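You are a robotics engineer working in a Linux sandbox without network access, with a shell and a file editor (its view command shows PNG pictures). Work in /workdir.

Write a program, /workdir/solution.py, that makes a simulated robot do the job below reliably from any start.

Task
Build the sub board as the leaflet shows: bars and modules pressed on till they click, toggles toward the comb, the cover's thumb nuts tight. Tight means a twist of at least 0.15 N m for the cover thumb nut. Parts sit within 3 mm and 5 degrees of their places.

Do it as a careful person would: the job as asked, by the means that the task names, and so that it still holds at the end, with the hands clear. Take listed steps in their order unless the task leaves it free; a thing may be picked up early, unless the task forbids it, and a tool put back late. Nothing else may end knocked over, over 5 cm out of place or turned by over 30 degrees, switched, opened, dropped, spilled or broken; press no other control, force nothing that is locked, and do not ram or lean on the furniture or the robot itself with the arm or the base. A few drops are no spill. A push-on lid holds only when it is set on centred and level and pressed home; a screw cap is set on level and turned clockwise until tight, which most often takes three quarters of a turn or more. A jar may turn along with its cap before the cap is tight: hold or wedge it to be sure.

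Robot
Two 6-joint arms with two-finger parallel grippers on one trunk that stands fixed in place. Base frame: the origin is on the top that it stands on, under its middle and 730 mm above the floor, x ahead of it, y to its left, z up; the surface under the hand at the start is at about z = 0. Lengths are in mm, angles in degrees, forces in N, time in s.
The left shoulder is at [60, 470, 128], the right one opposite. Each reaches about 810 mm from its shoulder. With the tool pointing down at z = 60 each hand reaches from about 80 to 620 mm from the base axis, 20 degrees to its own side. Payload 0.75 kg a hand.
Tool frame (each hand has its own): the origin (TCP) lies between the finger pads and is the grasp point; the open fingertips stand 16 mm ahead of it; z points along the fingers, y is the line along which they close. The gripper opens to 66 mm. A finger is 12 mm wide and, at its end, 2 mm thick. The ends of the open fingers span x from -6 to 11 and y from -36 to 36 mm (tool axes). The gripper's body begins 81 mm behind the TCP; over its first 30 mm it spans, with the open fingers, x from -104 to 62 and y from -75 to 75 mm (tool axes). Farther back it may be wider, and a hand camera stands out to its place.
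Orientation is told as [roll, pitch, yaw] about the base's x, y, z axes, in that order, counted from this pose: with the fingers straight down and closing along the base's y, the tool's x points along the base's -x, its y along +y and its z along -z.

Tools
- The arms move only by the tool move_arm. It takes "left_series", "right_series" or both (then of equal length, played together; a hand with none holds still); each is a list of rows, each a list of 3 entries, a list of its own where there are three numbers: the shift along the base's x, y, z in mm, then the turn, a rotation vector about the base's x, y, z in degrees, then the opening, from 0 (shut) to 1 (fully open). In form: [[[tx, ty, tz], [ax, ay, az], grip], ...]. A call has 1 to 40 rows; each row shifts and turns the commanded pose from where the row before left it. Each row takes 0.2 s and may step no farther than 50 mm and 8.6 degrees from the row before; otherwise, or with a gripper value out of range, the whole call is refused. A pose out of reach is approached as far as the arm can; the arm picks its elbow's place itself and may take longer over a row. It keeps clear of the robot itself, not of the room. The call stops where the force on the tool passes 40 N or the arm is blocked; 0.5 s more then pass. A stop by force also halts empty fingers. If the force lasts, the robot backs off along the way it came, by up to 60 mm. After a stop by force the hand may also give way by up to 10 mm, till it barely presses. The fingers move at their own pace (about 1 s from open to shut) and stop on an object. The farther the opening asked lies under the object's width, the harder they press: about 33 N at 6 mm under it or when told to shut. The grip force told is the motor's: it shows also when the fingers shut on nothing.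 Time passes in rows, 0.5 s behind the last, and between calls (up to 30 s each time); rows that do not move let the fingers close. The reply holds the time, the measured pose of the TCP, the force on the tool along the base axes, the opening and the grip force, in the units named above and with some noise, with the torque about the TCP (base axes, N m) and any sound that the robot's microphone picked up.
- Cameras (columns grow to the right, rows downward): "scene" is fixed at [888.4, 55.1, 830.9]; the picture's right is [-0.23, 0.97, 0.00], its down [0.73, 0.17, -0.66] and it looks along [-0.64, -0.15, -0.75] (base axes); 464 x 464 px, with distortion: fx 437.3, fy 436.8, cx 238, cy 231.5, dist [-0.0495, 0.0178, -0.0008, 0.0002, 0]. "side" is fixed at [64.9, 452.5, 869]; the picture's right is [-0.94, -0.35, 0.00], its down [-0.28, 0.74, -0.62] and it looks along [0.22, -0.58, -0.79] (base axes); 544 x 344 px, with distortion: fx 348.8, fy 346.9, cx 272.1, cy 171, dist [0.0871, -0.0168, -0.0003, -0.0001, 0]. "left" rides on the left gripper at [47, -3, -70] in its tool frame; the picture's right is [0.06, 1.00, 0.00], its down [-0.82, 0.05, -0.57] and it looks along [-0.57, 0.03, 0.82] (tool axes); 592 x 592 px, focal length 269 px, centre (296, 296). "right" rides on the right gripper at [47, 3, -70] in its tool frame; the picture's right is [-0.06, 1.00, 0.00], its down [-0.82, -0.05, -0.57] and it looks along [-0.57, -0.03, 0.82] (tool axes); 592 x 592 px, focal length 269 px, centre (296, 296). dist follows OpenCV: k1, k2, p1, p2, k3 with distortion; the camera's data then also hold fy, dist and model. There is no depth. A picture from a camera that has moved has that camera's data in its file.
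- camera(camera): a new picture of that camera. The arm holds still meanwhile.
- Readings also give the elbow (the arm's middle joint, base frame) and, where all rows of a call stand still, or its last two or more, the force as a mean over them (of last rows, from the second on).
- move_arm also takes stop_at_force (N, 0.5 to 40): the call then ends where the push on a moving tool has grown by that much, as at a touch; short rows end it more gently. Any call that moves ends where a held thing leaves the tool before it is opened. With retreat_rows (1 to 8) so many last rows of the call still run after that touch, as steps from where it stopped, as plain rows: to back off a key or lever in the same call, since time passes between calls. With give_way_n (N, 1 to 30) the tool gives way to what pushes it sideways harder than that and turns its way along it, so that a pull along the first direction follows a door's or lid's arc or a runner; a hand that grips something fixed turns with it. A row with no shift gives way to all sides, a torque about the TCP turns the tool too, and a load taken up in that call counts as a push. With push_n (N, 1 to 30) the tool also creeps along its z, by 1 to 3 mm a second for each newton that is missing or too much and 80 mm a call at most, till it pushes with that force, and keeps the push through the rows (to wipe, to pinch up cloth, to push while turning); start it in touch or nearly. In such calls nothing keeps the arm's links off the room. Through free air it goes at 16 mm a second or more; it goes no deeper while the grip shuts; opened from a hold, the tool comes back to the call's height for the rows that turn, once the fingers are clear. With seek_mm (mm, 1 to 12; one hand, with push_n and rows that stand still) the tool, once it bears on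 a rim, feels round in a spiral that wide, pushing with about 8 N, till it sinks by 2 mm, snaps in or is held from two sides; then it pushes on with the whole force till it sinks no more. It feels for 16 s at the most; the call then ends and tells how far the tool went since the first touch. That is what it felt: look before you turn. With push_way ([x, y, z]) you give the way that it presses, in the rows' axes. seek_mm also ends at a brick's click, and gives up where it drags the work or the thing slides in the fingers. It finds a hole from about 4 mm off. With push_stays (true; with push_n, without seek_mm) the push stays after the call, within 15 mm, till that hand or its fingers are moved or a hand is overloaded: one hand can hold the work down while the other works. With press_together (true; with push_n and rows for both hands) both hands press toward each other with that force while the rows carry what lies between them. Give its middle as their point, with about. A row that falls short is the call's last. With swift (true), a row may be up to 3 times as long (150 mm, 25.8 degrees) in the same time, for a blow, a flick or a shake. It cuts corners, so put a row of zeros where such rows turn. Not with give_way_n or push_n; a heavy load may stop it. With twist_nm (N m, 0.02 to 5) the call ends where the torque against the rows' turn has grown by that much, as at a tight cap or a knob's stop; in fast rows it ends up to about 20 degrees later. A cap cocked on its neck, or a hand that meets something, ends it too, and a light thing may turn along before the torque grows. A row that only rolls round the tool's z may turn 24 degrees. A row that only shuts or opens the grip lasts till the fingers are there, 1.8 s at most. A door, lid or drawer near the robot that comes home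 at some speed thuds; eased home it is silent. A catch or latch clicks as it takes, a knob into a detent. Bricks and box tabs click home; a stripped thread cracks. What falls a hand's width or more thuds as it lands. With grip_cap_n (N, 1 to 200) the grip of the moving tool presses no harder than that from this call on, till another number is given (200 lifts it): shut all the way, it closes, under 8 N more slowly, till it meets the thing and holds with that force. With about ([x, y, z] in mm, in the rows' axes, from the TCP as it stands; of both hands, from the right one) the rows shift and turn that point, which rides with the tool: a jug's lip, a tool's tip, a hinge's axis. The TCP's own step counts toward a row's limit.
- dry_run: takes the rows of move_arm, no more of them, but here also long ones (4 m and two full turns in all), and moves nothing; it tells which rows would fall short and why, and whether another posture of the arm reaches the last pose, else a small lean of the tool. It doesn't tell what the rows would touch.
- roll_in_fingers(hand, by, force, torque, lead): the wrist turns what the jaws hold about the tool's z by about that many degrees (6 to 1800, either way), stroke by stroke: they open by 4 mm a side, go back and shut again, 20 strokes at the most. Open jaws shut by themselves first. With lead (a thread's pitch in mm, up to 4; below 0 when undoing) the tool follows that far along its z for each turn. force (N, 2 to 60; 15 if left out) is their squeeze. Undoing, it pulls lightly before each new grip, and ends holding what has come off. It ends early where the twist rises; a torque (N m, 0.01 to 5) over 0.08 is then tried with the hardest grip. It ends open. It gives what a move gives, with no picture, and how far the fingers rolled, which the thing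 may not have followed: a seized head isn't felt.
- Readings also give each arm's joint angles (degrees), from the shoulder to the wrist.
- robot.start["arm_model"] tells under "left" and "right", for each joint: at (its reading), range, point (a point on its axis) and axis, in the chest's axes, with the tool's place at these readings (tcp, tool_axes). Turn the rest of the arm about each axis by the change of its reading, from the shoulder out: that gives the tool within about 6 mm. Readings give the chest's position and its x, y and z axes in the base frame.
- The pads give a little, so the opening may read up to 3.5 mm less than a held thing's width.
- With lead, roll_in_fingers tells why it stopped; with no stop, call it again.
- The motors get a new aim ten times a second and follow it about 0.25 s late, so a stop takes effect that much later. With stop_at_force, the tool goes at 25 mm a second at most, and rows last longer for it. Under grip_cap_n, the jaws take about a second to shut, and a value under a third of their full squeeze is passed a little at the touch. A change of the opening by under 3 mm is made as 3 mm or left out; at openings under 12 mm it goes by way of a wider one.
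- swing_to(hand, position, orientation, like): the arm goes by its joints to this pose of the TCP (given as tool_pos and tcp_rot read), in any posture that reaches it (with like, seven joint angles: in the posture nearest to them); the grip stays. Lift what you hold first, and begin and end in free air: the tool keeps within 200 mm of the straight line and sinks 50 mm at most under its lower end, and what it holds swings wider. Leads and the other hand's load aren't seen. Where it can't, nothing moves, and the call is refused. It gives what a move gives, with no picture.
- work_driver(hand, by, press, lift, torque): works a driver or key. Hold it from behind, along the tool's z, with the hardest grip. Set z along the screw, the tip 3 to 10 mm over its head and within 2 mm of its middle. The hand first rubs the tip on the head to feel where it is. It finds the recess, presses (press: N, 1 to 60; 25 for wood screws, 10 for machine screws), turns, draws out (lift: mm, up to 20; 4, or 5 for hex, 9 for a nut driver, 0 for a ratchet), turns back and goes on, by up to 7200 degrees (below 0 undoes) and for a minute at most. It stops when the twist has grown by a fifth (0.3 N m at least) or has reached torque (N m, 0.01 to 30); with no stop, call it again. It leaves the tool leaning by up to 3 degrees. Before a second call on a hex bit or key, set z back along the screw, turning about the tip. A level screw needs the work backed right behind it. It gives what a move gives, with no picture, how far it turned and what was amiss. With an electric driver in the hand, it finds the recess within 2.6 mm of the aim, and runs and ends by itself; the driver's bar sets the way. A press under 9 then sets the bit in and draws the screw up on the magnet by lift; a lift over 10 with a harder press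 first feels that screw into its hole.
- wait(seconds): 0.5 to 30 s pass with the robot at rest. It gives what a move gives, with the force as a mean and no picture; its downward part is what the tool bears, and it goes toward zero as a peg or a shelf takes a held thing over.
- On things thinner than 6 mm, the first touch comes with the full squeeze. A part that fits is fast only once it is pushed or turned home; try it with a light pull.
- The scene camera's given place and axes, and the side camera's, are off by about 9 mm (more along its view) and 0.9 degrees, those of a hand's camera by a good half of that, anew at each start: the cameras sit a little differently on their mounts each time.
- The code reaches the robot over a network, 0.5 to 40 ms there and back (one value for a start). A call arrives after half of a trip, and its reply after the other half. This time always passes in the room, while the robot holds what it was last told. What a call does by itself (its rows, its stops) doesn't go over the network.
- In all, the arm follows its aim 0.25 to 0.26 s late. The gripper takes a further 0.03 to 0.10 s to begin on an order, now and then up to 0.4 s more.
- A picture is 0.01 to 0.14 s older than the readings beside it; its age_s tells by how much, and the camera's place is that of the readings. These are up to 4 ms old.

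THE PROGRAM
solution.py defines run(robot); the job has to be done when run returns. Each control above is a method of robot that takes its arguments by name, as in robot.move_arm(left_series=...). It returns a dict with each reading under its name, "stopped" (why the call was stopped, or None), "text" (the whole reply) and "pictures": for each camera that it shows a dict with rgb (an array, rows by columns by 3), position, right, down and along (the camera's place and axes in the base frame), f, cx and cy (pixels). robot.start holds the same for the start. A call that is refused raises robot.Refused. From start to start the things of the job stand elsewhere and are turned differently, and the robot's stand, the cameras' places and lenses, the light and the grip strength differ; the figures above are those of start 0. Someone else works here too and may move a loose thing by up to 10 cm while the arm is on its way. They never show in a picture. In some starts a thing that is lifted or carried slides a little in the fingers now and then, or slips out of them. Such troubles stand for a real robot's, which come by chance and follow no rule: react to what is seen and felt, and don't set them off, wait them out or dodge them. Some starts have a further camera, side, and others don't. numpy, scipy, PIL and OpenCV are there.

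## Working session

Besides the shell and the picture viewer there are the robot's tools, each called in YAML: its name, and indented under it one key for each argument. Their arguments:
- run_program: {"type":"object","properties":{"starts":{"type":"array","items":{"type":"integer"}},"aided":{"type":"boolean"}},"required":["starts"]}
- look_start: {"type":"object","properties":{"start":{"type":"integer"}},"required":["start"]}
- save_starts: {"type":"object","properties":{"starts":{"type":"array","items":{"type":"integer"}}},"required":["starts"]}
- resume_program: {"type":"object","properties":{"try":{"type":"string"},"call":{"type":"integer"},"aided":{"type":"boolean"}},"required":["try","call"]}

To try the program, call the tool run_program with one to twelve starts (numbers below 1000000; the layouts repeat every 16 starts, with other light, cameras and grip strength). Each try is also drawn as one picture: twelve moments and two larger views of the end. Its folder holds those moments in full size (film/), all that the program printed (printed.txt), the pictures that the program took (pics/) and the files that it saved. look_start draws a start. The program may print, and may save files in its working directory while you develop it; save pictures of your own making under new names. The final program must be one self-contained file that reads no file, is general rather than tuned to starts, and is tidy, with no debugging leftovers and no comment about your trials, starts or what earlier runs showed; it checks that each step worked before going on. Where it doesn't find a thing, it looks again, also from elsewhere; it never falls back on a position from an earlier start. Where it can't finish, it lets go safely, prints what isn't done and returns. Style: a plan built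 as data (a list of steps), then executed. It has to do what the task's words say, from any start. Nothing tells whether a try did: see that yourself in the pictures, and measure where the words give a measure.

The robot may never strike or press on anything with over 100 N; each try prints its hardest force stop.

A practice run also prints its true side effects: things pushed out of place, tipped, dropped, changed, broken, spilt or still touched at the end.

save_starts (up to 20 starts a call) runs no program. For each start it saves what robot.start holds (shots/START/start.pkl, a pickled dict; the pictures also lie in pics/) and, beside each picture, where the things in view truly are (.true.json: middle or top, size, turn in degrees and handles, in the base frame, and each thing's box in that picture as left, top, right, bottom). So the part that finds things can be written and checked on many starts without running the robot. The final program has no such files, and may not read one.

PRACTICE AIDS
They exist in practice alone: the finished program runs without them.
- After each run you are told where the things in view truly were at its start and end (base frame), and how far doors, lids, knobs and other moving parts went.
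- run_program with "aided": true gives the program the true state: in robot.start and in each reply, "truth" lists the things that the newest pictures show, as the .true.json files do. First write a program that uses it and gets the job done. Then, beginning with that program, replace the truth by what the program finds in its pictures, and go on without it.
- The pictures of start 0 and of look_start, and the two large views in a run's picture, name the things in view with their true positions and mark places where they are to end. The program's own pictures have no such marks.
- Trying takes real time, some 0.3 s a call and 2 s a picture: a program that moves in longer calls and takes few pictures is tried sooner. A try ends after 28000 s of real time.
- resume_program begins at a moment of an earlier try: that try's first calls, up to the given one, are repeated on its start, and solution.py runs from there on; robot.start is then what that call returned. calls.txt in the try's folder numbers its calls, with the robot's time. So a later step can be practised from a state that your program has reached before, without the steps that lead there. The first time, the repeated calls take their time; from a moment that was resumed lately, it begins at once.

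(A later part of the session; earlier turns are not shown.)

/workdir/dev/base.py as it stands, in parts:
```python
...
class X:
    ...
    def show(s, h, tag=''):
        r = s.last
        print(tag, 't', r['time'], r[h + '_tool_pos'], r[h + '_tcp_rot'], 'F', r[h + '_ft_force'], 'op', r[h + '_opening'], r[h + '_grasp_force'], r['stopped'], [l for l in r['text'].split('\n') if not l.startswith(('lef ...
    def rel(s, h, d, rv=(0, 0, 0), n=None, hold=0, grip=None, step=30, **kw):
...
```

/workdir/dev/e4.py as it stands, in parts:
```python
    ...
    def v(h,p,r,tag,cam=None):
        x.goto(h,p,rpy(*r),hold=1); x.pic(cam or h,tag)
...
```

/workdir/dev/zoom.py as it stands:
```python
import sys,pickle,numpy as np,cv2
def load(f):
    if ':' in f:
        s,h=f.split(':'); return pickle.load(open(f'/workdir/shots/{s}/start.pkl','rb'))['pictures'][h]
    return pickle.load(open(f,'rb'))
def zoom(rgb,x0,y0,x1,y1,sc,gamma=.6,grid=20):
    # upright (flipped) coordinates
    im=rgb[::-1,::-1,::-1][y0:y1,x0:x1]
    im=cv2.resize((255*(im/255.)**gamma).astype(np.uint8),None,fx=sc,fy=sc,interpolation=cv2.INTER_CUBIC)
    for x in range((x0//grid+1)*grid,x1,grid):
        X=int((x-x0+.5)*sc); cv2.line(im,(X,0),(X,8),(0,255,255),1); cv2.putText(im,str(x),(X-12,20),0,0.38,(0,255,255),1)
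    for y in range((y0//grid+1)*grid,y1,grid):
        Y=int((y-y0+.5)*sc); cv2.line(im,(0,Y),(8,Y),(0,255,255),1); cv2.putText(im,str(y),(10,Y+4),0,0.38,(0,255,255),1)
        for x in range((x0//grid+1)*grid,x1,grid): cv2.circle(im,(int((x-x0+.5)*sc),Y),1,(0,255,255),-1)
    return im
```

View /workdir/v/c.png

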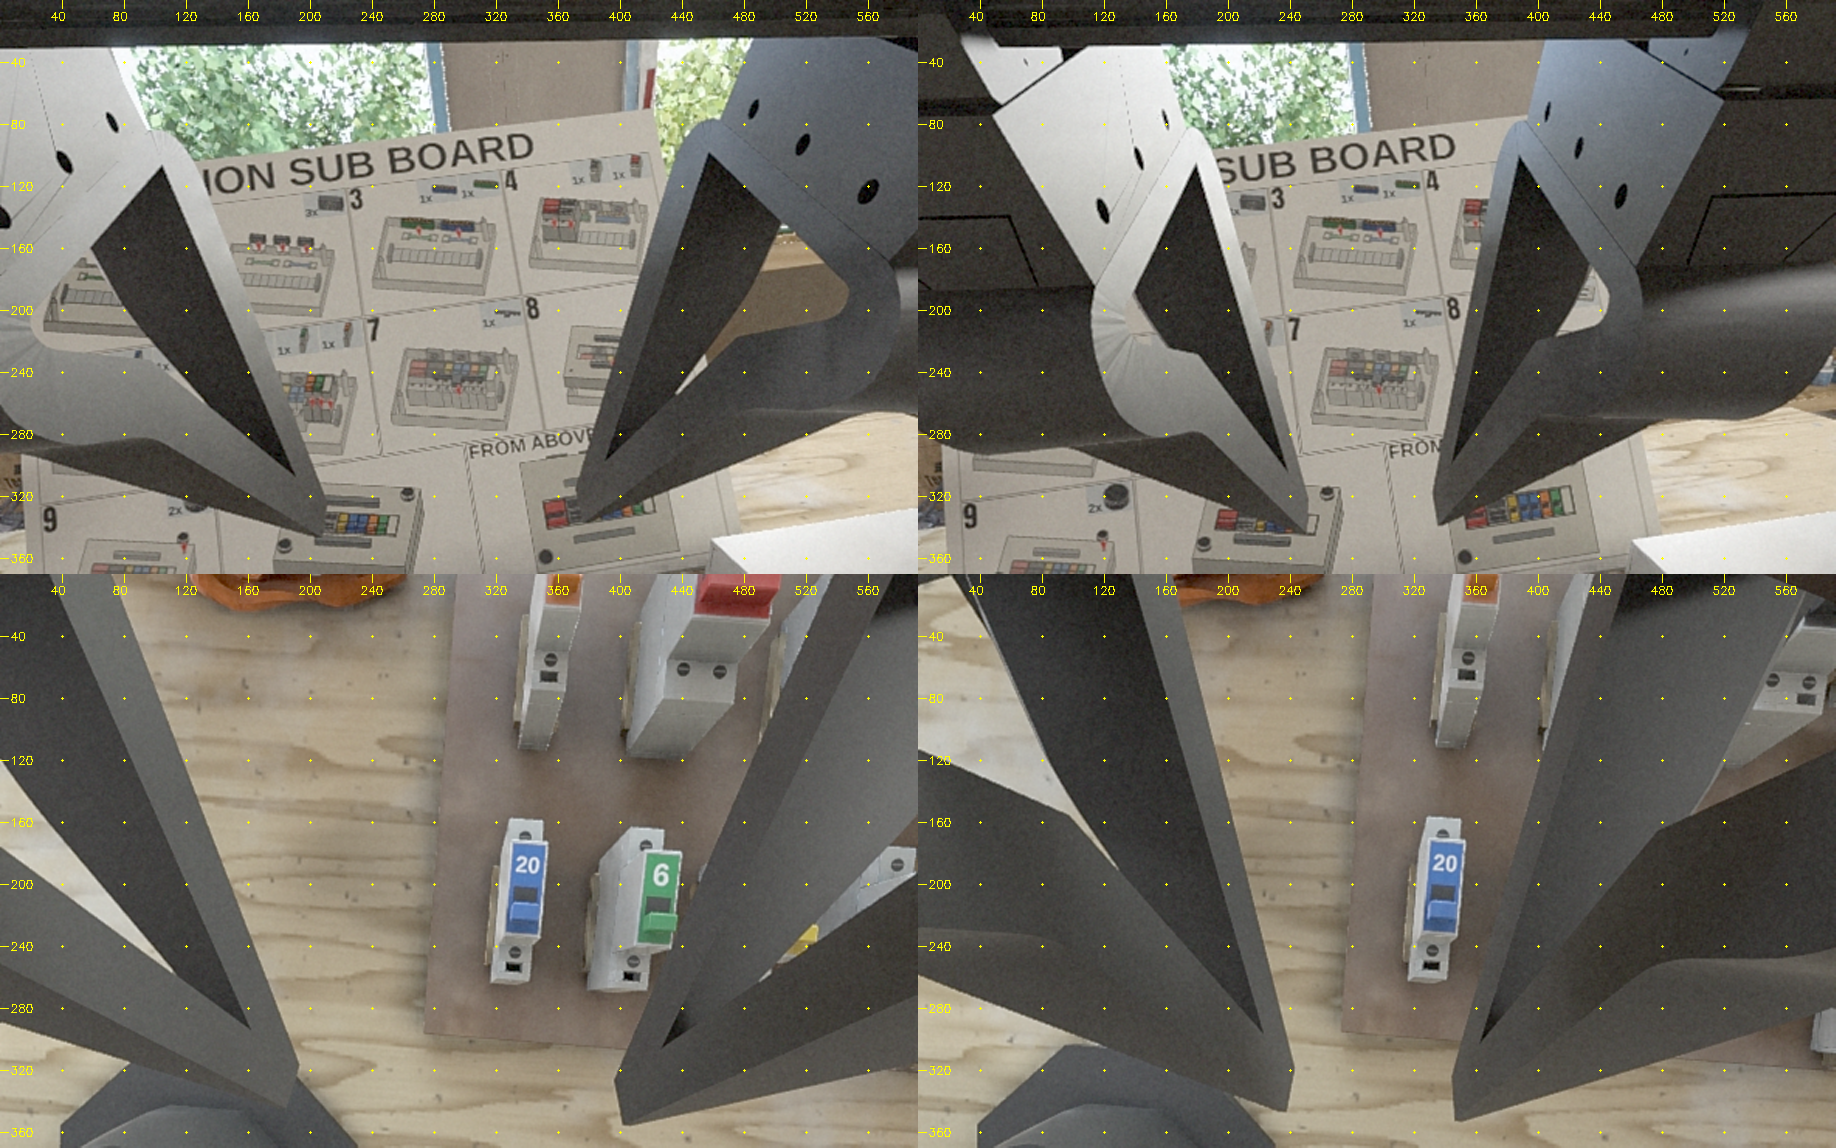

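```bash
cd /workdir; mkdir -p dev/src; cat > dev/fing0.py <<'EOF'
import numpy as np
from scipy.optimize import least_squares
from scipy.spatial.transform import Rotation as Rot
np.set_printoptions(precision=1,suppress=True,linewidth=200)
def mount(s):
    al=np.array([-.572,-.035*s,.82]); al/=np.linalg.norm(al); r=np.array([-.06*s,1,0.]); r-=al*(r@al); r/=np.linalg.norm(r)
    return np.array([47.4,3*s,-70]),np.c_[r,np.cross(al,r),al]
# (cam, opening, offset, name, side(+1 = left in upright picture), x, y)
O=[]
def add(c,op,off,d):
    for (n,s),(x,y) in d.items(): O.append((c,op,n,s,591-((x-off[0]+.5)/1.55-.5),591-((y-off[1]+.5)/1.55-.5)))
add(0,65.9,(0,0),{('T1',1):(326,503),('T2',1):(323,537),('H0',1):(294,475),('H1',1):(163,167),('T1',-1):(577,490),('T2',-1):(582,523),('H0',-1):(606,460),('H1',-1):(709,153),('K',1):(155,438),('K',-1):(750,410),('B',-1):(900,300),('F',1):(195,162),('F',-1):(683,150),('Q',1):(150,129),('Q',-1):(715,119)})
add(0,33,(918,0),{('T1',1):(1306,498),('T2',1):(1306,532),('H0',1):(1287,470),('H1',1):(1197,164),('T1',-1):(1434,491),('T2',-1):(1439,525),('H0',-1):(1453,462),('H1',-1):(1520,156),('K',1):(1197,432),('K',-1):(1546,417),('B',1):(1092,330),('B',-1):(1641,305),('KO',1):(1075,449),('KO',-1):(1680,419),('C',1):(993,116),('C',-1):(1723,98),('F',1):(1215,160),('F',-1):(1503,153),('Q',1):(1190,127),('Q',-1):(1525,120)})
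add(1,65.6,(0,574),{('T1',1):(299,1066),('T2',1):(289,1106),('H0',1):(250,1029),('T1',-1):(615,1080),('T2',-1):(622,1125),('H0',-1):(663,1047)})
add(1,33,(918,574),{('T1',1):(1294,1069),('T2',1):(1288,1111),('H0',1):(1263,1033),('T1',-1):(1452,1077),('T2',-1):(1455,1121),('H0',-1):(1481,1043),('K',1):(1055,937),('K',-1):(1665,961)})
names=sorted({o[2] for o in O}); print(names)
init=dict(T1=(-4,0,16),T2=(4,0,16),H0=(0,0,0),H1=(-20,5,-50),K=(20,3,-30),B=(30,5,-50),KO=(20,15,-30),C=(20,5,-70),F=(-25,5,-50),Q=(-25,5,-55))
def res(v):
    P=dict(zip(names,v[12:].reshape(-1,3))); r=[]
    for c,op,n,s,u,w in O:
        p,R=mount(1 if c==0 else -1); p=p+v[c*6:c*6+3]; R=Rot.from_rotvec(v[c*6+3:c*6+6],degrees=True).as_matrix()@R
        X=P[n]*[1,s,1]+[0,s*op/2,0]; x=R.T@(X-p); r+=[269.3*x[0]/x[2]+295.5-u,269.3*x[1]/x[2]+295.5-w]
    r+=list(v[3:6]*2)+list(v[9:12]*2)+[(P['T1'][2]+P['T2'][2]-32)*10,(P['T1'][0]+P['T2'][0])*10]
    return np.array(r)
s=least_squares(res,np.r_[np.zeros(12),np.array([init[n] for n in names],float).ravel()])
print(s.x[:12]); 
for n,p in zip(names,s.x[12:].reshape(-1,3)): print(n,p)
print(np.abs(s.fun).max(),s.fun.std())
EOF
python3 dev/fing0.py
```

```text
['B', 'C', 'F', 'H0', 'H1', 'K', 'KO', 'Q', 'T1', 'T2']
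[  3.3  -1.4 -11.6  -0.2   0.2  -0.2  -8.7  -0.1   9.   -0.   -0.2   0.2]
B [ 19.    8.1 -58.1]
C [ 11.4  10.8 -70.9]
F [-28.7   6.9 -53.7]
H0 [-1.2  2.1 -2.9]
H1 [-20.6   7.3 -56.1]
K [ 15.6   6.5 -38.9]
KO [ 32.3   5.2 -58. ]
Q [-22.8   7.5 -59.8]
T1 [-4.4  0.3 15.1]
T2 [ 4.4  0.4 16.9]
2.7011378134200186 0.7516475521622152
```

```bash
cd /workdir; cat > dev/src/10_geometry.py <<'EOF'
import itertools
from collections import namedtuple

import cv2
import numpy as np
from scipy.spatial import ConvexHull
from scipy.spatial.transform import Rotation

# ----------------------------------------------------------------------------------------------
# Poses: 4 x 4 matrices, in mm and degrees
# ----------------------------------------------------------------------------------------------
X, Y, Z = np.eye(3)
RAD = np.pi / 180


def unit(v):
    v = np.asarray(v, float)
    return v / np.maximum(np.linalg.norm(v, axis=-1, keepdims=True), 1e-12)


def turn(rotvec):
    return Rotation.from_rotvec(np.asarray(rotvec, float), degrees=True).as_matrix()


def rotvec(matrix):
    return Rotation.from_matrix(matrix).as_rotvec(degrees=True)


def pose(place=(0, 0, 0), axes=np.eye(3)):
    result = np.eye(4)
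    result[:3, :3], result[:3, 3] = axes, place
    return result


def inverse(frame):
    return pose(-frame[:3, :3].T @ frame[:3, 3], frame[:3, :3].T)


def carry(frame, points):
    return np.asarray(points, float) @ frame[:3, :3].T + frame[:3, 3]


def shifted(frame, shift):
    return pose(frame[:3, 3] + shift, frame[:3, :3])


def nudged(frame, step):
    """The frame shifted by step[:3] and turned about its own origin by step[3:]."""
    return pose(frame[:3, 3] + step[:3], turn(step[3:]) @ frame[:3, :3])


def offset(frame, start):
    """The step that nudges start to frame."""
    return np.r_[frame[:3, 3] - start[:3, 3], rotvec(frame[:3, :3] @ start[:3, :3].T)]


def angle(a, b):
    return np.degrees(np.arccos(np.clip(np.sum(unit(a) * unit(b), axis=-1), -1, 1)))


def swing(start, end):
    """The smallest turn that takes one direction to another."""
    axis = np.cross(start, end)
    if np.linalg.norm(axis) < 1e-9:
        axis = np.cross(start, X if abs(unit(start)[0]) < 0.9 else Y)
    return turn(unit(axis) * angle(start, end))


def skew(v):
    return np.array([[0, -v[2], v[1]], [v[2], 0, -v[0]], [-v[1], v[0], 0]])


# ----------------------------------------------------------------------------------------------
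# Shapes made of boxes and upright rods
# ----------------------------------------------------------------------------------------------
COLOURS = {
    'wood': (190, 165, 120), 'board': (105, 82, 70), 'strip': (170, 138, 95), 'white': (195, 193, 186),
    'case': (178, 178, 175), 'grey': (118, 121, 127), 'black': (48, 48, 48), 'steel': (150, 150, 152),
    'brass': (150, 105, 35), 'copper': (130, 58, 28), 'red': (175, 42, 42), 'yellow': (215, 175, 45),
    'blue': (55, 88, 160), 'orange': (225, 110, 45), 'green': (48, 125, 62), 'paper': (175, 167, 155)}
MATERIALS = list(COLOURS)
PALETTE = np.array(list(COLOURS.values()), float)
PAINT = 0.04
Solid = namedtuple('Solid', 'low high material round sharp')


def box(x, y, z, material, sharp=True):
    """A box from three ranges; a single number stands for a width about zero."""
    spans = np.array([sorted(s) if np.ndim(s) else (-s / 2, s / 2) for s in (x, y, z)], float)
    return Solid(spans[:, 0], spans[:, 1], material, False, sharp)


def rod(x, y, diameter, z, material, sharp=True):
    return box(around(x, diameter), around(y, diameter), z, material, sharp)._replace(round=True)


def around(middle, width):
    return middle - width / 2, middle + width / 2


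def paint(z):
    return z, z + PAINT


class Shape:
    """Solids, and the sample points along their edges and along thin dark lines."""

    def __init__(self, solids, spacing, lines=()):
        self.solids = solids
        self.low = np.array([s.low for s in solids])
        self.high = np.array([s.high for s in solids])
        self.round = np.array([s.round for s in solids])
        self.material = np.array([MATERIALS.index(s.material) for s in solids])
        self.bounds = np.array([self.low.min(0), self.high.max(0)])
        self.middle = self.bounds.mean(0)
        self.radius = np.linalg.norm(self.bounds[1] - self.middle)
        self.spacing = spacing
        runs = [run for i, s in enumerate(solids) if s.sharp for run in self._runs(i, s)]
        runs += [self._run(-1, np.array(a, float), np.array(b, float)) for a, b in lines]
        runs = np.vstack(runs + [np.zeros((0, 7))])
        runs = runs[np.unique(np.round(runs[:, :6] * 4), axis=0, return_index=True)[1]]
        runs = runs[self.distance(runs[:, :3]) > -0.1]
        self.points, self.tangents, self.owner = runs[:, :3], runs[:, 3:6], runs[:, 6].astype(int)

    def _run(self, owner, start, end):
        count = int(round(np.linalg.norm(end - start) / self.spacing))
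        along = (np.arange(count)[:, None] + 0.5) / max(count, 1)
        return np.c_[start + along * (end - start), np.tile(np.r_[unit(end - start), owner], (count, 1))]

    def _runs(self, owner, solid):
        low, high = solid.low, solid.high
        levels = [high[2]] if high[2] - low[2] < 0.3 else [low[2], high[2]]
        if solid.round:
            radius, middle = (high[0] - low[0]) / 2, (low + high) / 2
            count = max(10, int(2 * np.pi * radius / self.spacing))
            a = np.arange(count) * 2 * np.pi / count
            for z in levels:
                yield np.c_[middle[0] + radius * np.cos(a), middle[1] + radius * np.sin(a), 0 * a + z,
                            -np.sin(a), np.cos(a), 0 * a, 0 * a + owner]
            return
        for z in levels:
            for y in (low[1], high[1]):
                yield self._run(owner, np.array([low[0], y, z]), np.array([high[0], y, z]))
            for x in (low[0], high[0]):
                yield self._run(owner, np.array([x, low[1], z]), np.array([x, high[1], z]))
        for x, y in itertools.product((low[0], high[0]), (low[1], high[1])):
            yield self._run(owner, np.array([x, y, low[2]]), np.array([x, y, high[2]]))

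    def edges(self, eye):
        """Points, tangents and owners of all edges, with the rods' outlines as seen from eye."""
        runs = [np.c_[self.points, self.tangents, self.owner]]
        for i in np.flatnonzero(self.round & (self.high[:, 2] - self.low[:, 2] > 2)):
            middle, radius = (self.low[i, :2] + self.high[i, :2]) / 2, (self.high[i, 0] - self.low[i, 0]) / 2
            away = eye[:2] - middle
            if self.solids[i].sharp and np.hypot(*away) > 1.05 * radius:
                for a in np.arctan2(away[1], away[0]) + np.array([1, -1]) * np.arccos(radius / np.hypot(*away)):
                    foot = middle + radius * np.array([np.cos(a), np.sin(a)])
                    runs.append(self._run(i, np.r_[foot, self.low[i, 2]], np.r_[foot, self.high[i, 2]]))
        runs = np.vstack(runs)
        return runs[:, :3], runs[:, 3:6], runs[:, 6].astype(int)

    def distance(self, points):
        """Signed distance of points from the nearest solid."""
        half = (self.high - self.low) / 2
        rel = np.abs(points[:, None] - (self.low + half))
        gap = rel - half
        if self.round.any():
            gap[:, self.round, 0] = np.hypot(rel[:, self.round, 0], rel[:, self.round, 1]) - half[self.round, 0]
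            gap[:, self.round, 1] = -1e3
        outside = np.sqrt((np.maximum(gap, 0) ** 2).sum(2))
        return (outside + np.minimum(gap.max(2), 0)).min(1)

    def cast(self, eye, rays):
        """For each ray from eye: how far it runs, and the solid and the normal that it meets."""
        slope = (1 / np.where(np.abs(rays) < 1e-9, 1e-9, rays)).astype(np.float32)
        near, far = [], []
        for k in range(3):
            a = slope[:, k, None] * (self.low[:, k] - eye[k]).astype(np.float32)
            b = slope[:, k, None] * (self.high[:, k] - eye[k]).astype(np.float32)
            near.append(np.minimum(a, b))
            far.append(np.maximum(a, b))
        if self.round.any():
            rel = eye[:2] - (self.low + self.high)[self.round, :2] / 2
            flat = np.maximum((rays[:, :2] ** 2).sum(1), 1e-12)[:, None]
            mid = -(rays[:, :2] @ rel.T) / flat
            square = mid ** 2 - ((rel ** 2).sum(1) - ((self.high - self.low)[self.round, 0] / 2) ** 2) / flat
            half = np.where(square > 0, np.sqrt(np.abs(square)), -1.0)
            for k in range(2):
                near[k][:, self.round], far[k][:, self.round] = mid - half, mid + half
        enter = np.maximum(np.maximum(near[0], near[1]), near[2])
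        enter[(enter > np.minimum(np.minimum(far[0], far[1]), far[2])) | (enter <= 0)] = np.inf
        rows, solid = np.arange(len(rays)), enter.argmin(1)
        depth = enter[rows, solid]
        axis = np.argmax([n[rows, solid] for n in near], axis=0)
        normal = -np.eye(3)[axis] * np.sign(rays)
        side = self.round[solid] & (axis < 2) & np.isfinite(depth)
        if side.any():
            spot = eye + rays[side] * depth[side, None] - (self.low + self.high)[solid[side]] / 2
            normal[side] = unit(spot * [1, 1, 0])
        return depth, solid, normal


class Body:
    def __init__(self, name, shape, frame=None):
        self.name, self.shape, self.frame = name, shape, frame

    def middle(self):
        return carry(self.frame, self.shape.middle)

    def moved(self, frame):
        return Body(self.name, self.shape, frame)


Hits = namedtuple('Hits', 'depth body material normal')


def cast(bodies, eye, rays):
    """What each ray meets first among the bodies."""
    count = len(rays)
    hits = Hits(np.full(count, np.inf), np.full(count, -1), np.full(count, -1), np.zeros((count, 3)))
    for index, body in enumerate(bodies):
        start, way = carry(inverse(body.frame), eye), rays @ body.frame[:3, :3]
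        with np.errstate(divide='ignore', invalid='ignore'):
            a, b = (body.shape.bounds[0] - start) / way, (body.shape.bounds[1] - start) / way
        enter, leave = np.minimum(a, b).max(1), np.maximum(a, b).min(1)
        rows = np.flatnonzero((enter <= leave) & (leave > 0) & (enter < hits.depth))
        if len(rows):
            depth, solid, normal = body.shape.cast(start, way[rows])
            first = depth < hits.depth[rows]
            rows = rows[first]
            hits.depth[rows], hits.body[rows] = depth[first], index
            hits.material[rows] = body.shape.material[solid[first]]
            hits.normal[rows] = normal[first] @ body.frame[:3, :3].T
    return hits
EOF
cat > dev/src/30_vision.py <<'EOF'
# ----------------------------------------------------------------------------------------------
# Pictures, and fitting shapes to their edges
# ----------------------------------------------------------------------------------------------
class View:
    """A picture, its camera's frame, and the fingers that stand in front of it."""

    def __init__(self, picture, frame, blinds=()):
        self.rgb = np.asarray(picture['rgb'], np.float32)
        self.focal = picture['f']
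        self.centre = np.array([picture['cx'], picture['cy']]) - 0.5
        if np.any(picture.get('dist', 0)):
            lens = np.array([[self.focal, 0, self.centre[0]], [0, picture['fy'], self.centre[1]], [0, 0, 1]])
            ideal = lens.copy()
            ideal[1, 1] = self.focal
            self.rgb = cv2.undistort(self.rgb, lens, np.asarray(picture['dist'], float), None, ideal)
        self.size = np.array(self.rgb.shape[1::-1])
        self.frame, self.blinds = frame, blinds

    @property
    def eye(self):
        return self.frame[:3, 3]

    def project(self, points):
        local = carry(inverse(self.frame), points)
        depth = local[..., 2]
        return self.centre + self.focal * local[..., :2] / np.maximum(depth, 1e-3)[..., None], depth

    def inside(self, pixels, margin=0):
        return np.all((pixels >= margin) & (pixels <= self.size - 1 - margin), axis=-1)

    def local_rays(self, pixels):
        return np.c_[(pixels - self.centre) / self.focal, np.ones(len(pixels))]

    def rays(self, pixels):
        return self.local_rays(pixels) @ self.frame[:3, :3].T

    def blind_depth(self, pixels):
        """How far along each pixel's ray a finger begins."""
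        rays, depth = self.local_rays(pixels), np.full(len(pixels), np.inf)
        for planes in self.blinds:
            rate = rays @ planes[:, :3].T
            reach = -planes[:, 3] / np.where(np.abs(rate) < 1e-9, 1e-9, rate)
            enter = np.where(rate < 0, reach, 0).max(1)
            leave = np.where(rate >= 0, reach, np.inf).min(1)
            depth = np.where(enter < leave, np.minimum(depth, enter), depth)
        return depth

    def sample(self, pixels):
        grid = pixels.astype(np.float32).reshape(len(pixels), -1, 2)
        values = cv2.remap(self.rgb, grid, None, cv2.INTER_LINEAR, borderMode=cv2.BORDER_REPLICATE)
        return values.reshape(pixels.shape[:-1] + (3,))


Edges = namedtuple('Edges', 'points tangents owner contrast weight')


def image_normals(view, points, tangents):
    pixels, depth = view.project(points)
    way = unit(view.project(points + 0.1 * tangents)[0] - pixels)
    return pixels, np.c_[-way[:, 1], way[:, 0]], depth


def seen_edges(view, body, scene, most=700):
    """The body's edge points that show in the view, and the change of colour expected across each."""
    points, tangents, owner = body.shape.edges(carry(inverse(body.frame), view.eye))
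    world, way = carry(body.frame, points), tangents @ body.frame[:3, :3].T
    pixels, normals, depth = image_normals(view, world, way)
    length = np.linalg.norm(np.cross(way, unit(world - view.eye)), axis=1) * body.shape.spacing * view.focal
    length /= np.maximum(depth, 1)
    rows = np.flatnonzero(view.inside(pixels, 4) & (depth > 15) & (length > 0.25))
    rows = rows[::len(rows) // (4 * most) + 1]
    across = np.array([-1.4, -0.12, 0.12, 1.4])
    probes = (pixels[rows, None] + across[:, None] * normals[rows, None]).reshape(-1, 2)
    hits = cast([body] + [b for b in scene if b.name != body.name], view.eye, view.rays(probes))
    reach, material, own = hits.depth.reshape(-1, 4), hits.material.reshape(-1, 4), hits.body.reshape(-1, 4) == 0
    facing, depth = hits.normal.reshape(-1, 4, 3), depth[rows]
    reach = np.minimum(reach, 1e5)

    def differ(i, j, jump):
        return ((material[:, i] != material[:, j]) | ((facing[:, i] * facing[:, j]).sum(1) < 0.6)
                | (np.abs(reach[:, i] - reach[:, j]) > jump))

    line = owner[rows] < 0
    slack = 0.5 + depth / 200
    on_it = ((np.abs(reach[:, 1:3] - depth[:, None]) < slack[:, None]) & own[:, 1:3]).any(1)
    good = on_it & (reach[:, 1:3].min(1) > depth - slack) & (line | differ(1, 2, 2 * slack))
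    wide = (pixels[rows, None] + np.array([-3, 3])[:, None] * normals[rows, None]).reshape(-1, 2)
    good &= view.blind_depth(wide).reshape(-1, 2).min(1) > depth
    colour = PALETTE[material] * (0.8 + 0.2 * facing[..., 2:])
    contrast = np.log(colour[:, 2] / colour[:, 1])
    same = material[:, 1] == material[:, 2]
    contrast[(material[:, 1:3] < 0).any(1) | line] = 0
    weight = np.minimum(length[rows] / 4, 1.0) * np.where(same & ~line, 0.4, 1.0)
    weight *= np.where(differ(0, 1, 12 * slack) | differ(2, 3, 12 * slack), 0.25, 1.0)
    keep = np.flatnonzero(good)
    keep = keep[::len(keep) // most + 1]
    rows = rows[keep]
    return Edges(points[rows], tangents[rows], owner[rows], contrast[keep], weight[keep])


STEP = 0.5


def edge_profiles(view, pixels, normals, edges, span):
    """How well the picture shows each edge, at half-pixel steps across it."""
    steps = np.arange(-span - 2.5, span + 2.6, STEP)
    line = pixels[:, None] + steps[:, None] * normals[:, None]
    along = 1.3 * np.c_[normals[:, 1], -normals[:, 0]][:, None]
    colour = (view.sample(line) + view.sample(line + along) + view.sample(line - along)) / 3
    x = np.arange(-5, 6) * STEP
    bell = np.exp(-x ** 2 / (2 * 0.7 ** 2))
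    level = cv2.filter2D(colour, -1, np.full((1, 11), 1 / 11))[:, 5:-5] + 25
    slope = cv2.filter2D(colour, -1, (x * bell / (x * x * bell).sum())[None])[:, 5:-5]
    slope /= cv2.blur(level, (21, 1))
    size = np.linalg.norm(edges.contrast, axis=1)[:, None]
    signed = (slope * unit(edges.contrast)[:, None]).sum(2)
    doubt = np.clip(1 - size / 1.2, 0.1, 1)
    response = np.maximum(signed, 0) * (1 - doubt) + doubt * np.linalg.norm(slope, axis=2)
    dark = edges.owner < 0
    if dark.any():
        curve = (x * x - (x * x * bell).sum() / bell.sum()) * bell
        ridge = cv2.filter2D(colour[dark], -1, (curve / np.abs(curve).sum())[None])[:, 5:-5] / level[dark]
        response[dark] = 3 * np.maximum(ridge.mean(2), 0)
    return response ** 2 / (response ** 2 + 0.06 ** 2), response


def profile_peaks(quality, response, span):
    """Offsets of the profiles' peaks, and their strength (zero where there is no peak)."""
    left, mid, right = response[:, :-2], response[:, 1:-1], response[:, 2:]
    peak = (mid > left) & (mid >= right)
    fine = np.where(peak, 0.5 * (right - left) / np.maximum(2 * mid - left - right, 1e-9), 0)
    places = (np.arange(1, response.shape[1] - 1) + fine) * STEP - span
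    beside = cv2.dilate(mid, np.ones((1, 11), np.uint8))
    strength = np.where(peak, quality[:, 1:-1] * mid / np.maximum(beside, 1e-9), 0)
    best = np.argsort(-strength, axis=1)[:, :8]
    return np.take_along_axis(places, best, 1), np.take_along_axis(strength, best, 1)


def edge_rates(view, world, normals, pivot):
    """Pixels that each edge point moves across its edge as its body is nudged about pivot."""
    local = carry(inverse(view.frame), world)
    push = np.c_[normals, -(normals * local[:, :2]).sum(1) / local[:, 2]] * (view.focal / local[:, 2:])
    push = push @ view.frame[:3, :3].T
    return np.c_[push, np.cross(world - pivot, push) * RAD]


def match_peaks(places, strength, expected, width):
    """Each edge point's likeliest offset, and how far to trust it."""
    odds = strength * np.exp(-0.5 * ((places - expected[:, None]) / width) ** 2)
    best = odds.argmax(1)
    rows = np.arange(len(best))
    return places[rows, best], odds[rows, best] ** 2 / (odds.sum(1) + 0.15) ** 2 * 1.3, odds[rows, best]


Fit = namedtuple('Fit', 'step spread score support')
PIXEL_NOISE = 1.3


def fit_step(rates, weight, quality, response, span, mean, spread, rng, search):
    """The small step, near a prior, that best lays edge points on their peaks."""
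    places, strength = profile_peaks(quality, response, span)
    stiffness = np.linalg.inv(spread)
    starts = [np.zeros(6)]
    if search:
        some = np.arange(len(weight))[::len(weight) // 250 + 1]
        blur = max(1.2, span / 12)
        soft = cv2.GaussianBlur(cv2.dilate(quality[some], np.ones((1, 3), np.uint8)), (0, 1), blur / STEP)
        trials = mean + rng.normal(size=(search, 6)) @ np.linalg.cholesky(spread).T
        for narrow in (0.35, 0.15, 0):
            moves = trials @ rates[some].T
            index = np.clip(np.rint((moves + span) / STEP), 0, soft.shape[1] - 1).astype(int)
            worth = (soft[np.arange(len(some)), index] * (np.abs(moves) < span)) @ weight[some]
            worth *= 1 - 0.004 * (((trials - mean) @ stiffness) * (trials - mean)).sum(1)
            order, leaders = np.argsort(-worth)[:300], []
            while len(order) and len(leaders) < (24 if narrow else 5):
                leaders.append(order[0])
                order = order[np.sqrt(((moves[order] - moves[order[0]]) ** 2).mean(1)) > blur]
            trials = trials[leaders]
            if narrow:
                jitter = rng.normal(size=(len(trials), search // 40, 6)) @ np.linalg.cholesky(spread).T
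                jitter[:, 0] = 0
                trials = (trials[:, None] + narrow * jitter).reshape(-1, 6)
        starts += list(trials)
    fits = []
    for step in starts:
        for width in ((2.5, 2.0, 1.5, 1.2, 1.0, 0.8) if search else (1.5, 1.2, 1.0, 0.8, 0.8)):
            target, trust, _ = match_peaks(places, strength, rates @ step, width)
            scaled = rates.T * (trust * weight / PIXEL_NOISE ** 2)
            total = scaled @ rates + stiffness
            step = np.linalg.solve(total, scaled @ target + stiffness @ mean)
        score = match_peaks(places, strength, rates @ step, 0.8)[2] @ weight
        worth = score - 0.25 * (step - mean) @ stiffness @ (step - mean)
        fits.append((worth, Fit(step, np.linalg.inv(total), score / weight.sum(), weight.sum())))
    return max(fits, key=lambda f: f[0])[1]


def fit_frame(start, spread, measure, search=2000, rounds=3):
    """Fits a frame near start. measure(frame, span) gives rates, weights and profiles of edge points."""
    rng, frame, fit = np.random.default_rng(1), start, Fit(np.zeros(6), spread, 0.0, 0.0)
    wide = spread
    for k in range(rounds):
        hunt = search if k == 0 or (k == 1 and np.trace(wide) > 0) else 0
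        found = measure(frame, wide if hunt else None)
        if found is None:
            return start, Fit(np.zeros(6), spread, 0.0, 0.0)
        rates, weight, quality, response, span = found
        mean = offset(start, frame)
        fit = fit_step(rates, weight, quality, response, span, mean if k == 0 or not hunt else 0 * mean,
                       wide if hunt else spread, rng, hunt)
        frame = nudged(frame, fit.step)
        wide = spread * (0.12 if span > 14 and k == 0 and rounds > 3 else 0)
    return frame, fit


def measure_edges(groups, spread, sign=1):
    """Profiles for groups of (view, world points, world tangents, edges, pivot)."""
    placed = []
    for view, world, way, edges, pivot in groups:
        if len(world):
            pixels, normals, _ = image_normals(view, world, way)
            placed.append((view, pixels, normals, edges, sign * edge_rates(view, world, normals, pivot)))
    if sum(len(p[1]) for p in placed) < 8:
        return None
    rates = np.vstack([p[4] for p in placed])
    span = 5
    if spread is not None:
        span = int(np.clip(2.6 * np.percentile(np.sqrt(((rates @ spread) * rates).sum(1)), 80) + 2, 6, 60))
    profiles = [edge_profiles(*p[:4], span) for p in placed]
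    return (rates, np.concatenate([p[3].weight for p in placed]), np.vstack([p[0] for p in profiles]),
            np.vstack([p[1] for p in profiles]), span)


def edge_group(view, body, scene, pivot, most=700):
    edges = seen_edges(view, body, scene, most)
    return view, carry(body.frame, edges.points), edges.tangents @ body.frame[:3, :3].T, edges, pivot


def fit_camera(view, marks, scene, spread, search=2000, rounds=3):
    """Moves the view's camera so that the marks, bodies with known places, match the picture."""
    def measure(frame, wide):
        view.frame = frame
        return measure_edges([edge_group(view, mark, scene, view.eye) for mark in marks], wide, -1)

    view.frame, fit = fit_frame(view.frame, spread, measure, search, rounds)
    return fit


def fit_body(views, body, scene, spread, search=2000, rounds=3):
    """The body's frame that matches the views best. It turns about its middle, as spread says."""
    centre = pose(body.shape.middle)

    def measure(frame, wide):
        trial = body.moved(frame @ inverse(centre))
        return measure_edges([edge_group(view, trial, scene, frame[:3, 3], 400) for view in views], wide)

    frame, fit = fit_frame(body.frame @ centre, spread, measure, search, rounds)
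    return frame @ inverse(centre), fit


def doubt(shift, rotation, axes=np.eye(3)):
    """A covariance for nudges, from standard deviations along and about the given axes."""
    both = np.kron(np.eye(2), axes)
    return both @ np.diag(np.r_[np.ones(3) * shift, np.ones(3) * rotation] ** 2) @ both.T
EOF
cat > dev/fing1.py <<'EOF'
import sys,pickle,glob; sys.path.insert(0,'dev')
exec(open('dev/src/10_geometry.py').read()); exec(open('dev/src/30_vision.py').read())
from zoom import load
np.set_printoptions(precision=2,suppress=True,linewidth=200)
def mount(h):
    s=1 if h=='right' else -1
    al=unit([-.572,-.035*s,.82]); r=np.array([-.06*s,1,0.]); r=unit(r-al*(r@al))
    return pose([47.4,3*s,-70],np.c_[r,np.cross(al,r),al])
V=np.array([(-4.4,.3,16),(4.4,.4,16),(-28.7,6.9,-53.7),(22.,6,-25),(-1.2,2.1,-2.9),(-20.6,7.3,-56.1),(15.6,6.5,-38.9)])
# T1 T2 F N H0 H1 K
V[3]=V[1]+(np.array([32.3,5.2,-58])-V[1])*0+np.array([15,13,-42.])
LINES=[(0,2,.03,.95,24,1),(0,1,.2,.8,4,1),(1,3,.04,.85,20,1),(4,5,.05,.9,12,.4),(1,6,.1,.9,8,.15)]
def samples(V,op):
    P=[];U=[];W=[];S=[]
    for s in (1,-1):
        for a,b,t0,t1,n,w in LINES:
            for t in np.linspace(t0,t1,n):
                P.append(((1-t)*V[a]+t*V[b])*[1,s,1]+[0,s*op/2,0]); U.append(unit(V[b]-V[a])*[1,s,1]); W.append(w)
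    return np.array(P),np.array(U),np.array(W)
def cal(views,V,start,spread,search,rounds):
    def measure(frame,wide):
        g=[]
        for v,op in views:
            v.frame=frame; P,U,W=samples(V,op); px,d=v.project(P); k=v.inside(px,4)
            g.append((v,P[k],U[k],Edges(P[k],U[k],np.zeros(k.sum(),int),np.zeros((k.sum(),3)),W[k]),v.eye))
        return measure_edges(g,wide,-1)
    return fit_frame(start,spread,measure,search,rounds)
sets=[]
for h in ('right','left'):
    fs=sorted(glob.glob(f'runs/006_start8/p00?_{h[0]}_g*.pkl'))[:4]
    sets.append([h,[(View(load(f),None),load(f)['read'][h+'_opening']) for f in fs],nudged(mount(h),np.array([3.3,-1.4,-11.6,0,0,0]) if h=='right' else np.array([-8.7,0,9,0,0,0]))])
def refine(sets,V,iters):
    for it in range(iters):
        n=len(sets); A=[];b=[]
        for i,(h,views,F) in enumerate(sets):
            for v,op in views:
                v.frame=F; P,U,W=samples(V,op); px,nm,d=image_normals(v,P,U); k=v.inside(px,4)
                E=Edges(P[k],U[k],np.zeros(k.sum(),int),np.zeros((k.sum(),3)),W[k])
                q,r=edge_profiles(v,px[k],nm[k],E,12); pl,st=profile_peaks(q,r,12)
                t,tr,_=match_peaks(pl,st,np.zeros(k.sum()),max(.8,6*.7**it) if iters>8 else 1)
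                J=np.zeros((k.sum(),6*n+V.size)); J[:,6*i:6*i+6]=-edge_rates(v,P[k],nm[k],v.eye)
                for j in range(V.size):
                    V2=V.copy(); V2.flat[j]+=.01; J[:,6*n+j]=((v.project(samples(V2,op)[0])[0]-px)*nm).sum(1)[k]/.01
                w=np.sqrt(tr*W[k]); A.append(J*w[:,None]); b.append(t*w)
            J=np.zeros((6,6*n+V.size)); Rm=mount(h)[:3,:3]; S=np.zeros((6,6)); S[:3,:3]=np.diag([1/3,1/3,1/8])@Rm.T*.3; S[3:,3:]=np.eye(3)/.4*.3
            J[:,6*i:6*i+6]=S; A.append(J); b.append(-S@offset(F,mount(h)))
        J=np.zeros((V.size+2,6*n+V.size)); J[:V.size,6*n:]=np.eye(V.size)*.1; J[-2,6*n+np.array([2,5])]=10; J[-1,6*n+np.array([0,3])]=10
        A.append(J); b.append(np.r_[np.zeros(V.size),10*(32-V[0,2]-V[1,2]),-10*(V[0,0]+V[1,0])])
        A=np.vstack(A); b=np.concatenate(b); x=np.linalg.lstsq(A,b,rcond=None)[0]
        for i in range(n): sets[i][2]=nudged(sets[i][2],x[6*i:6*i+6])
        V=V+x[6*n:].reshape(-1,3)
    print('rms',np.sqrt(np.mean((A@x-b)**2))); print(V); return V
V=refine(sets,V,14)
for s in range(16):
    for h in ('right','left'):
        v=View(load(f'{s}:{h}'),None); M=mount(h)
        F,fit=cal([(v,66.)],V,M,doubt([3,3,8],.4,M[:3,:3]),4000,5); sets.append([h,[(v,66.)],F])
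        if fit.score<.6: print(s,h,fit.score)
V=refine(sets,V,6)
D=np.array([np.r_[mount(h)[:3,:3].T@offset(F,mount(h))[:3],offset(F,mount(h))[3:]] for h,v,F in sets[2:]])
for k in (0,1): print('mean',D[k::2].mean(0),'std',D[k::2].std(0),'max',abs(D[k::2]).max(0))
ims=[]
for h,views,F in sets[:2]+sets[2:6]:
    v,op=views[len(views)//2]; v.frame=F; im=(255*(v.rgb/255)**.6).astype(np.uint8)[:,:,::-1].copy()
    for p in v.project(samples(V,op)[0])[0]: cv2.circle(im,tuple(np.int32(p*16)),12,(0,255,0),-1,cv2.LINE_AA,4)
    ims.append(im[::-1,::-1][:400])
cv2.imwrite('v/c.png',np.vstack([np.hstack(ims[:3]),np.hstack(ims[3:])]))
EOF
time python3 dev/fing1.py
```

```text
rms 0.23547067790326676
[[ -4.97  -0.12  15.41]
 [  4.97   0.15  16.59]
 [-30.19   6.89 -53.28]
 [ 12.87  20.88 -26.16]
 [ -1.84   1.91  -2.7 ]
 [-21.36   7.39 -55.89]
 [ 14.85   6.22 -39.21]]
2 left 0.3840220069740482
rms 0.2770216044484779
[[ -4.88  -0.16  15.36]
 [  4.89   0.29  16.64]
 [-30.29   6.97 -53.9 ]
 [ 13.11  20.33 -25.94]
 [ -1.84   2.    -2.68]
 [-21.1    7.39 -55.95]
 [ 15.23   6.26 -39.66]]
mean [-0.42  4.11  0.66  0.03 -0.17  0.12] std [2.53 1.82 4.89 0.25 0.3  0.38] max [ 4.71  6.54 10.67  0.48  0.8   0.88]
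mean [-1.36  4.04  4.53  0.04 -0.05  0.15] std [2.78 2.11 4.8  0.24 0.31 0.32] max [ 5.44  7.54 12.87  0.58  0.7   0.91]
real	0m16.366s
user	0m19.727s
sys	0m0.527s
```

```bash
cd /workdir; ls; ls dev dev/src runs v
```

```text
dev
pics
runs
shots
solution.py
start0
truth_all.txt
v
dev:
an3.py
base.py
e1.py
e2.py
e3.py
e4.py
fing0.py
fing1.py
kin0.py
mont.py
src
zoom.py

dev/src:
10_geometry.py
30_vision.py

runs:
002_start14
003_start0
004_start0
005_start0
006_start8

v:
a.png
b.png
c.png
sc0.png
sc1.png
```

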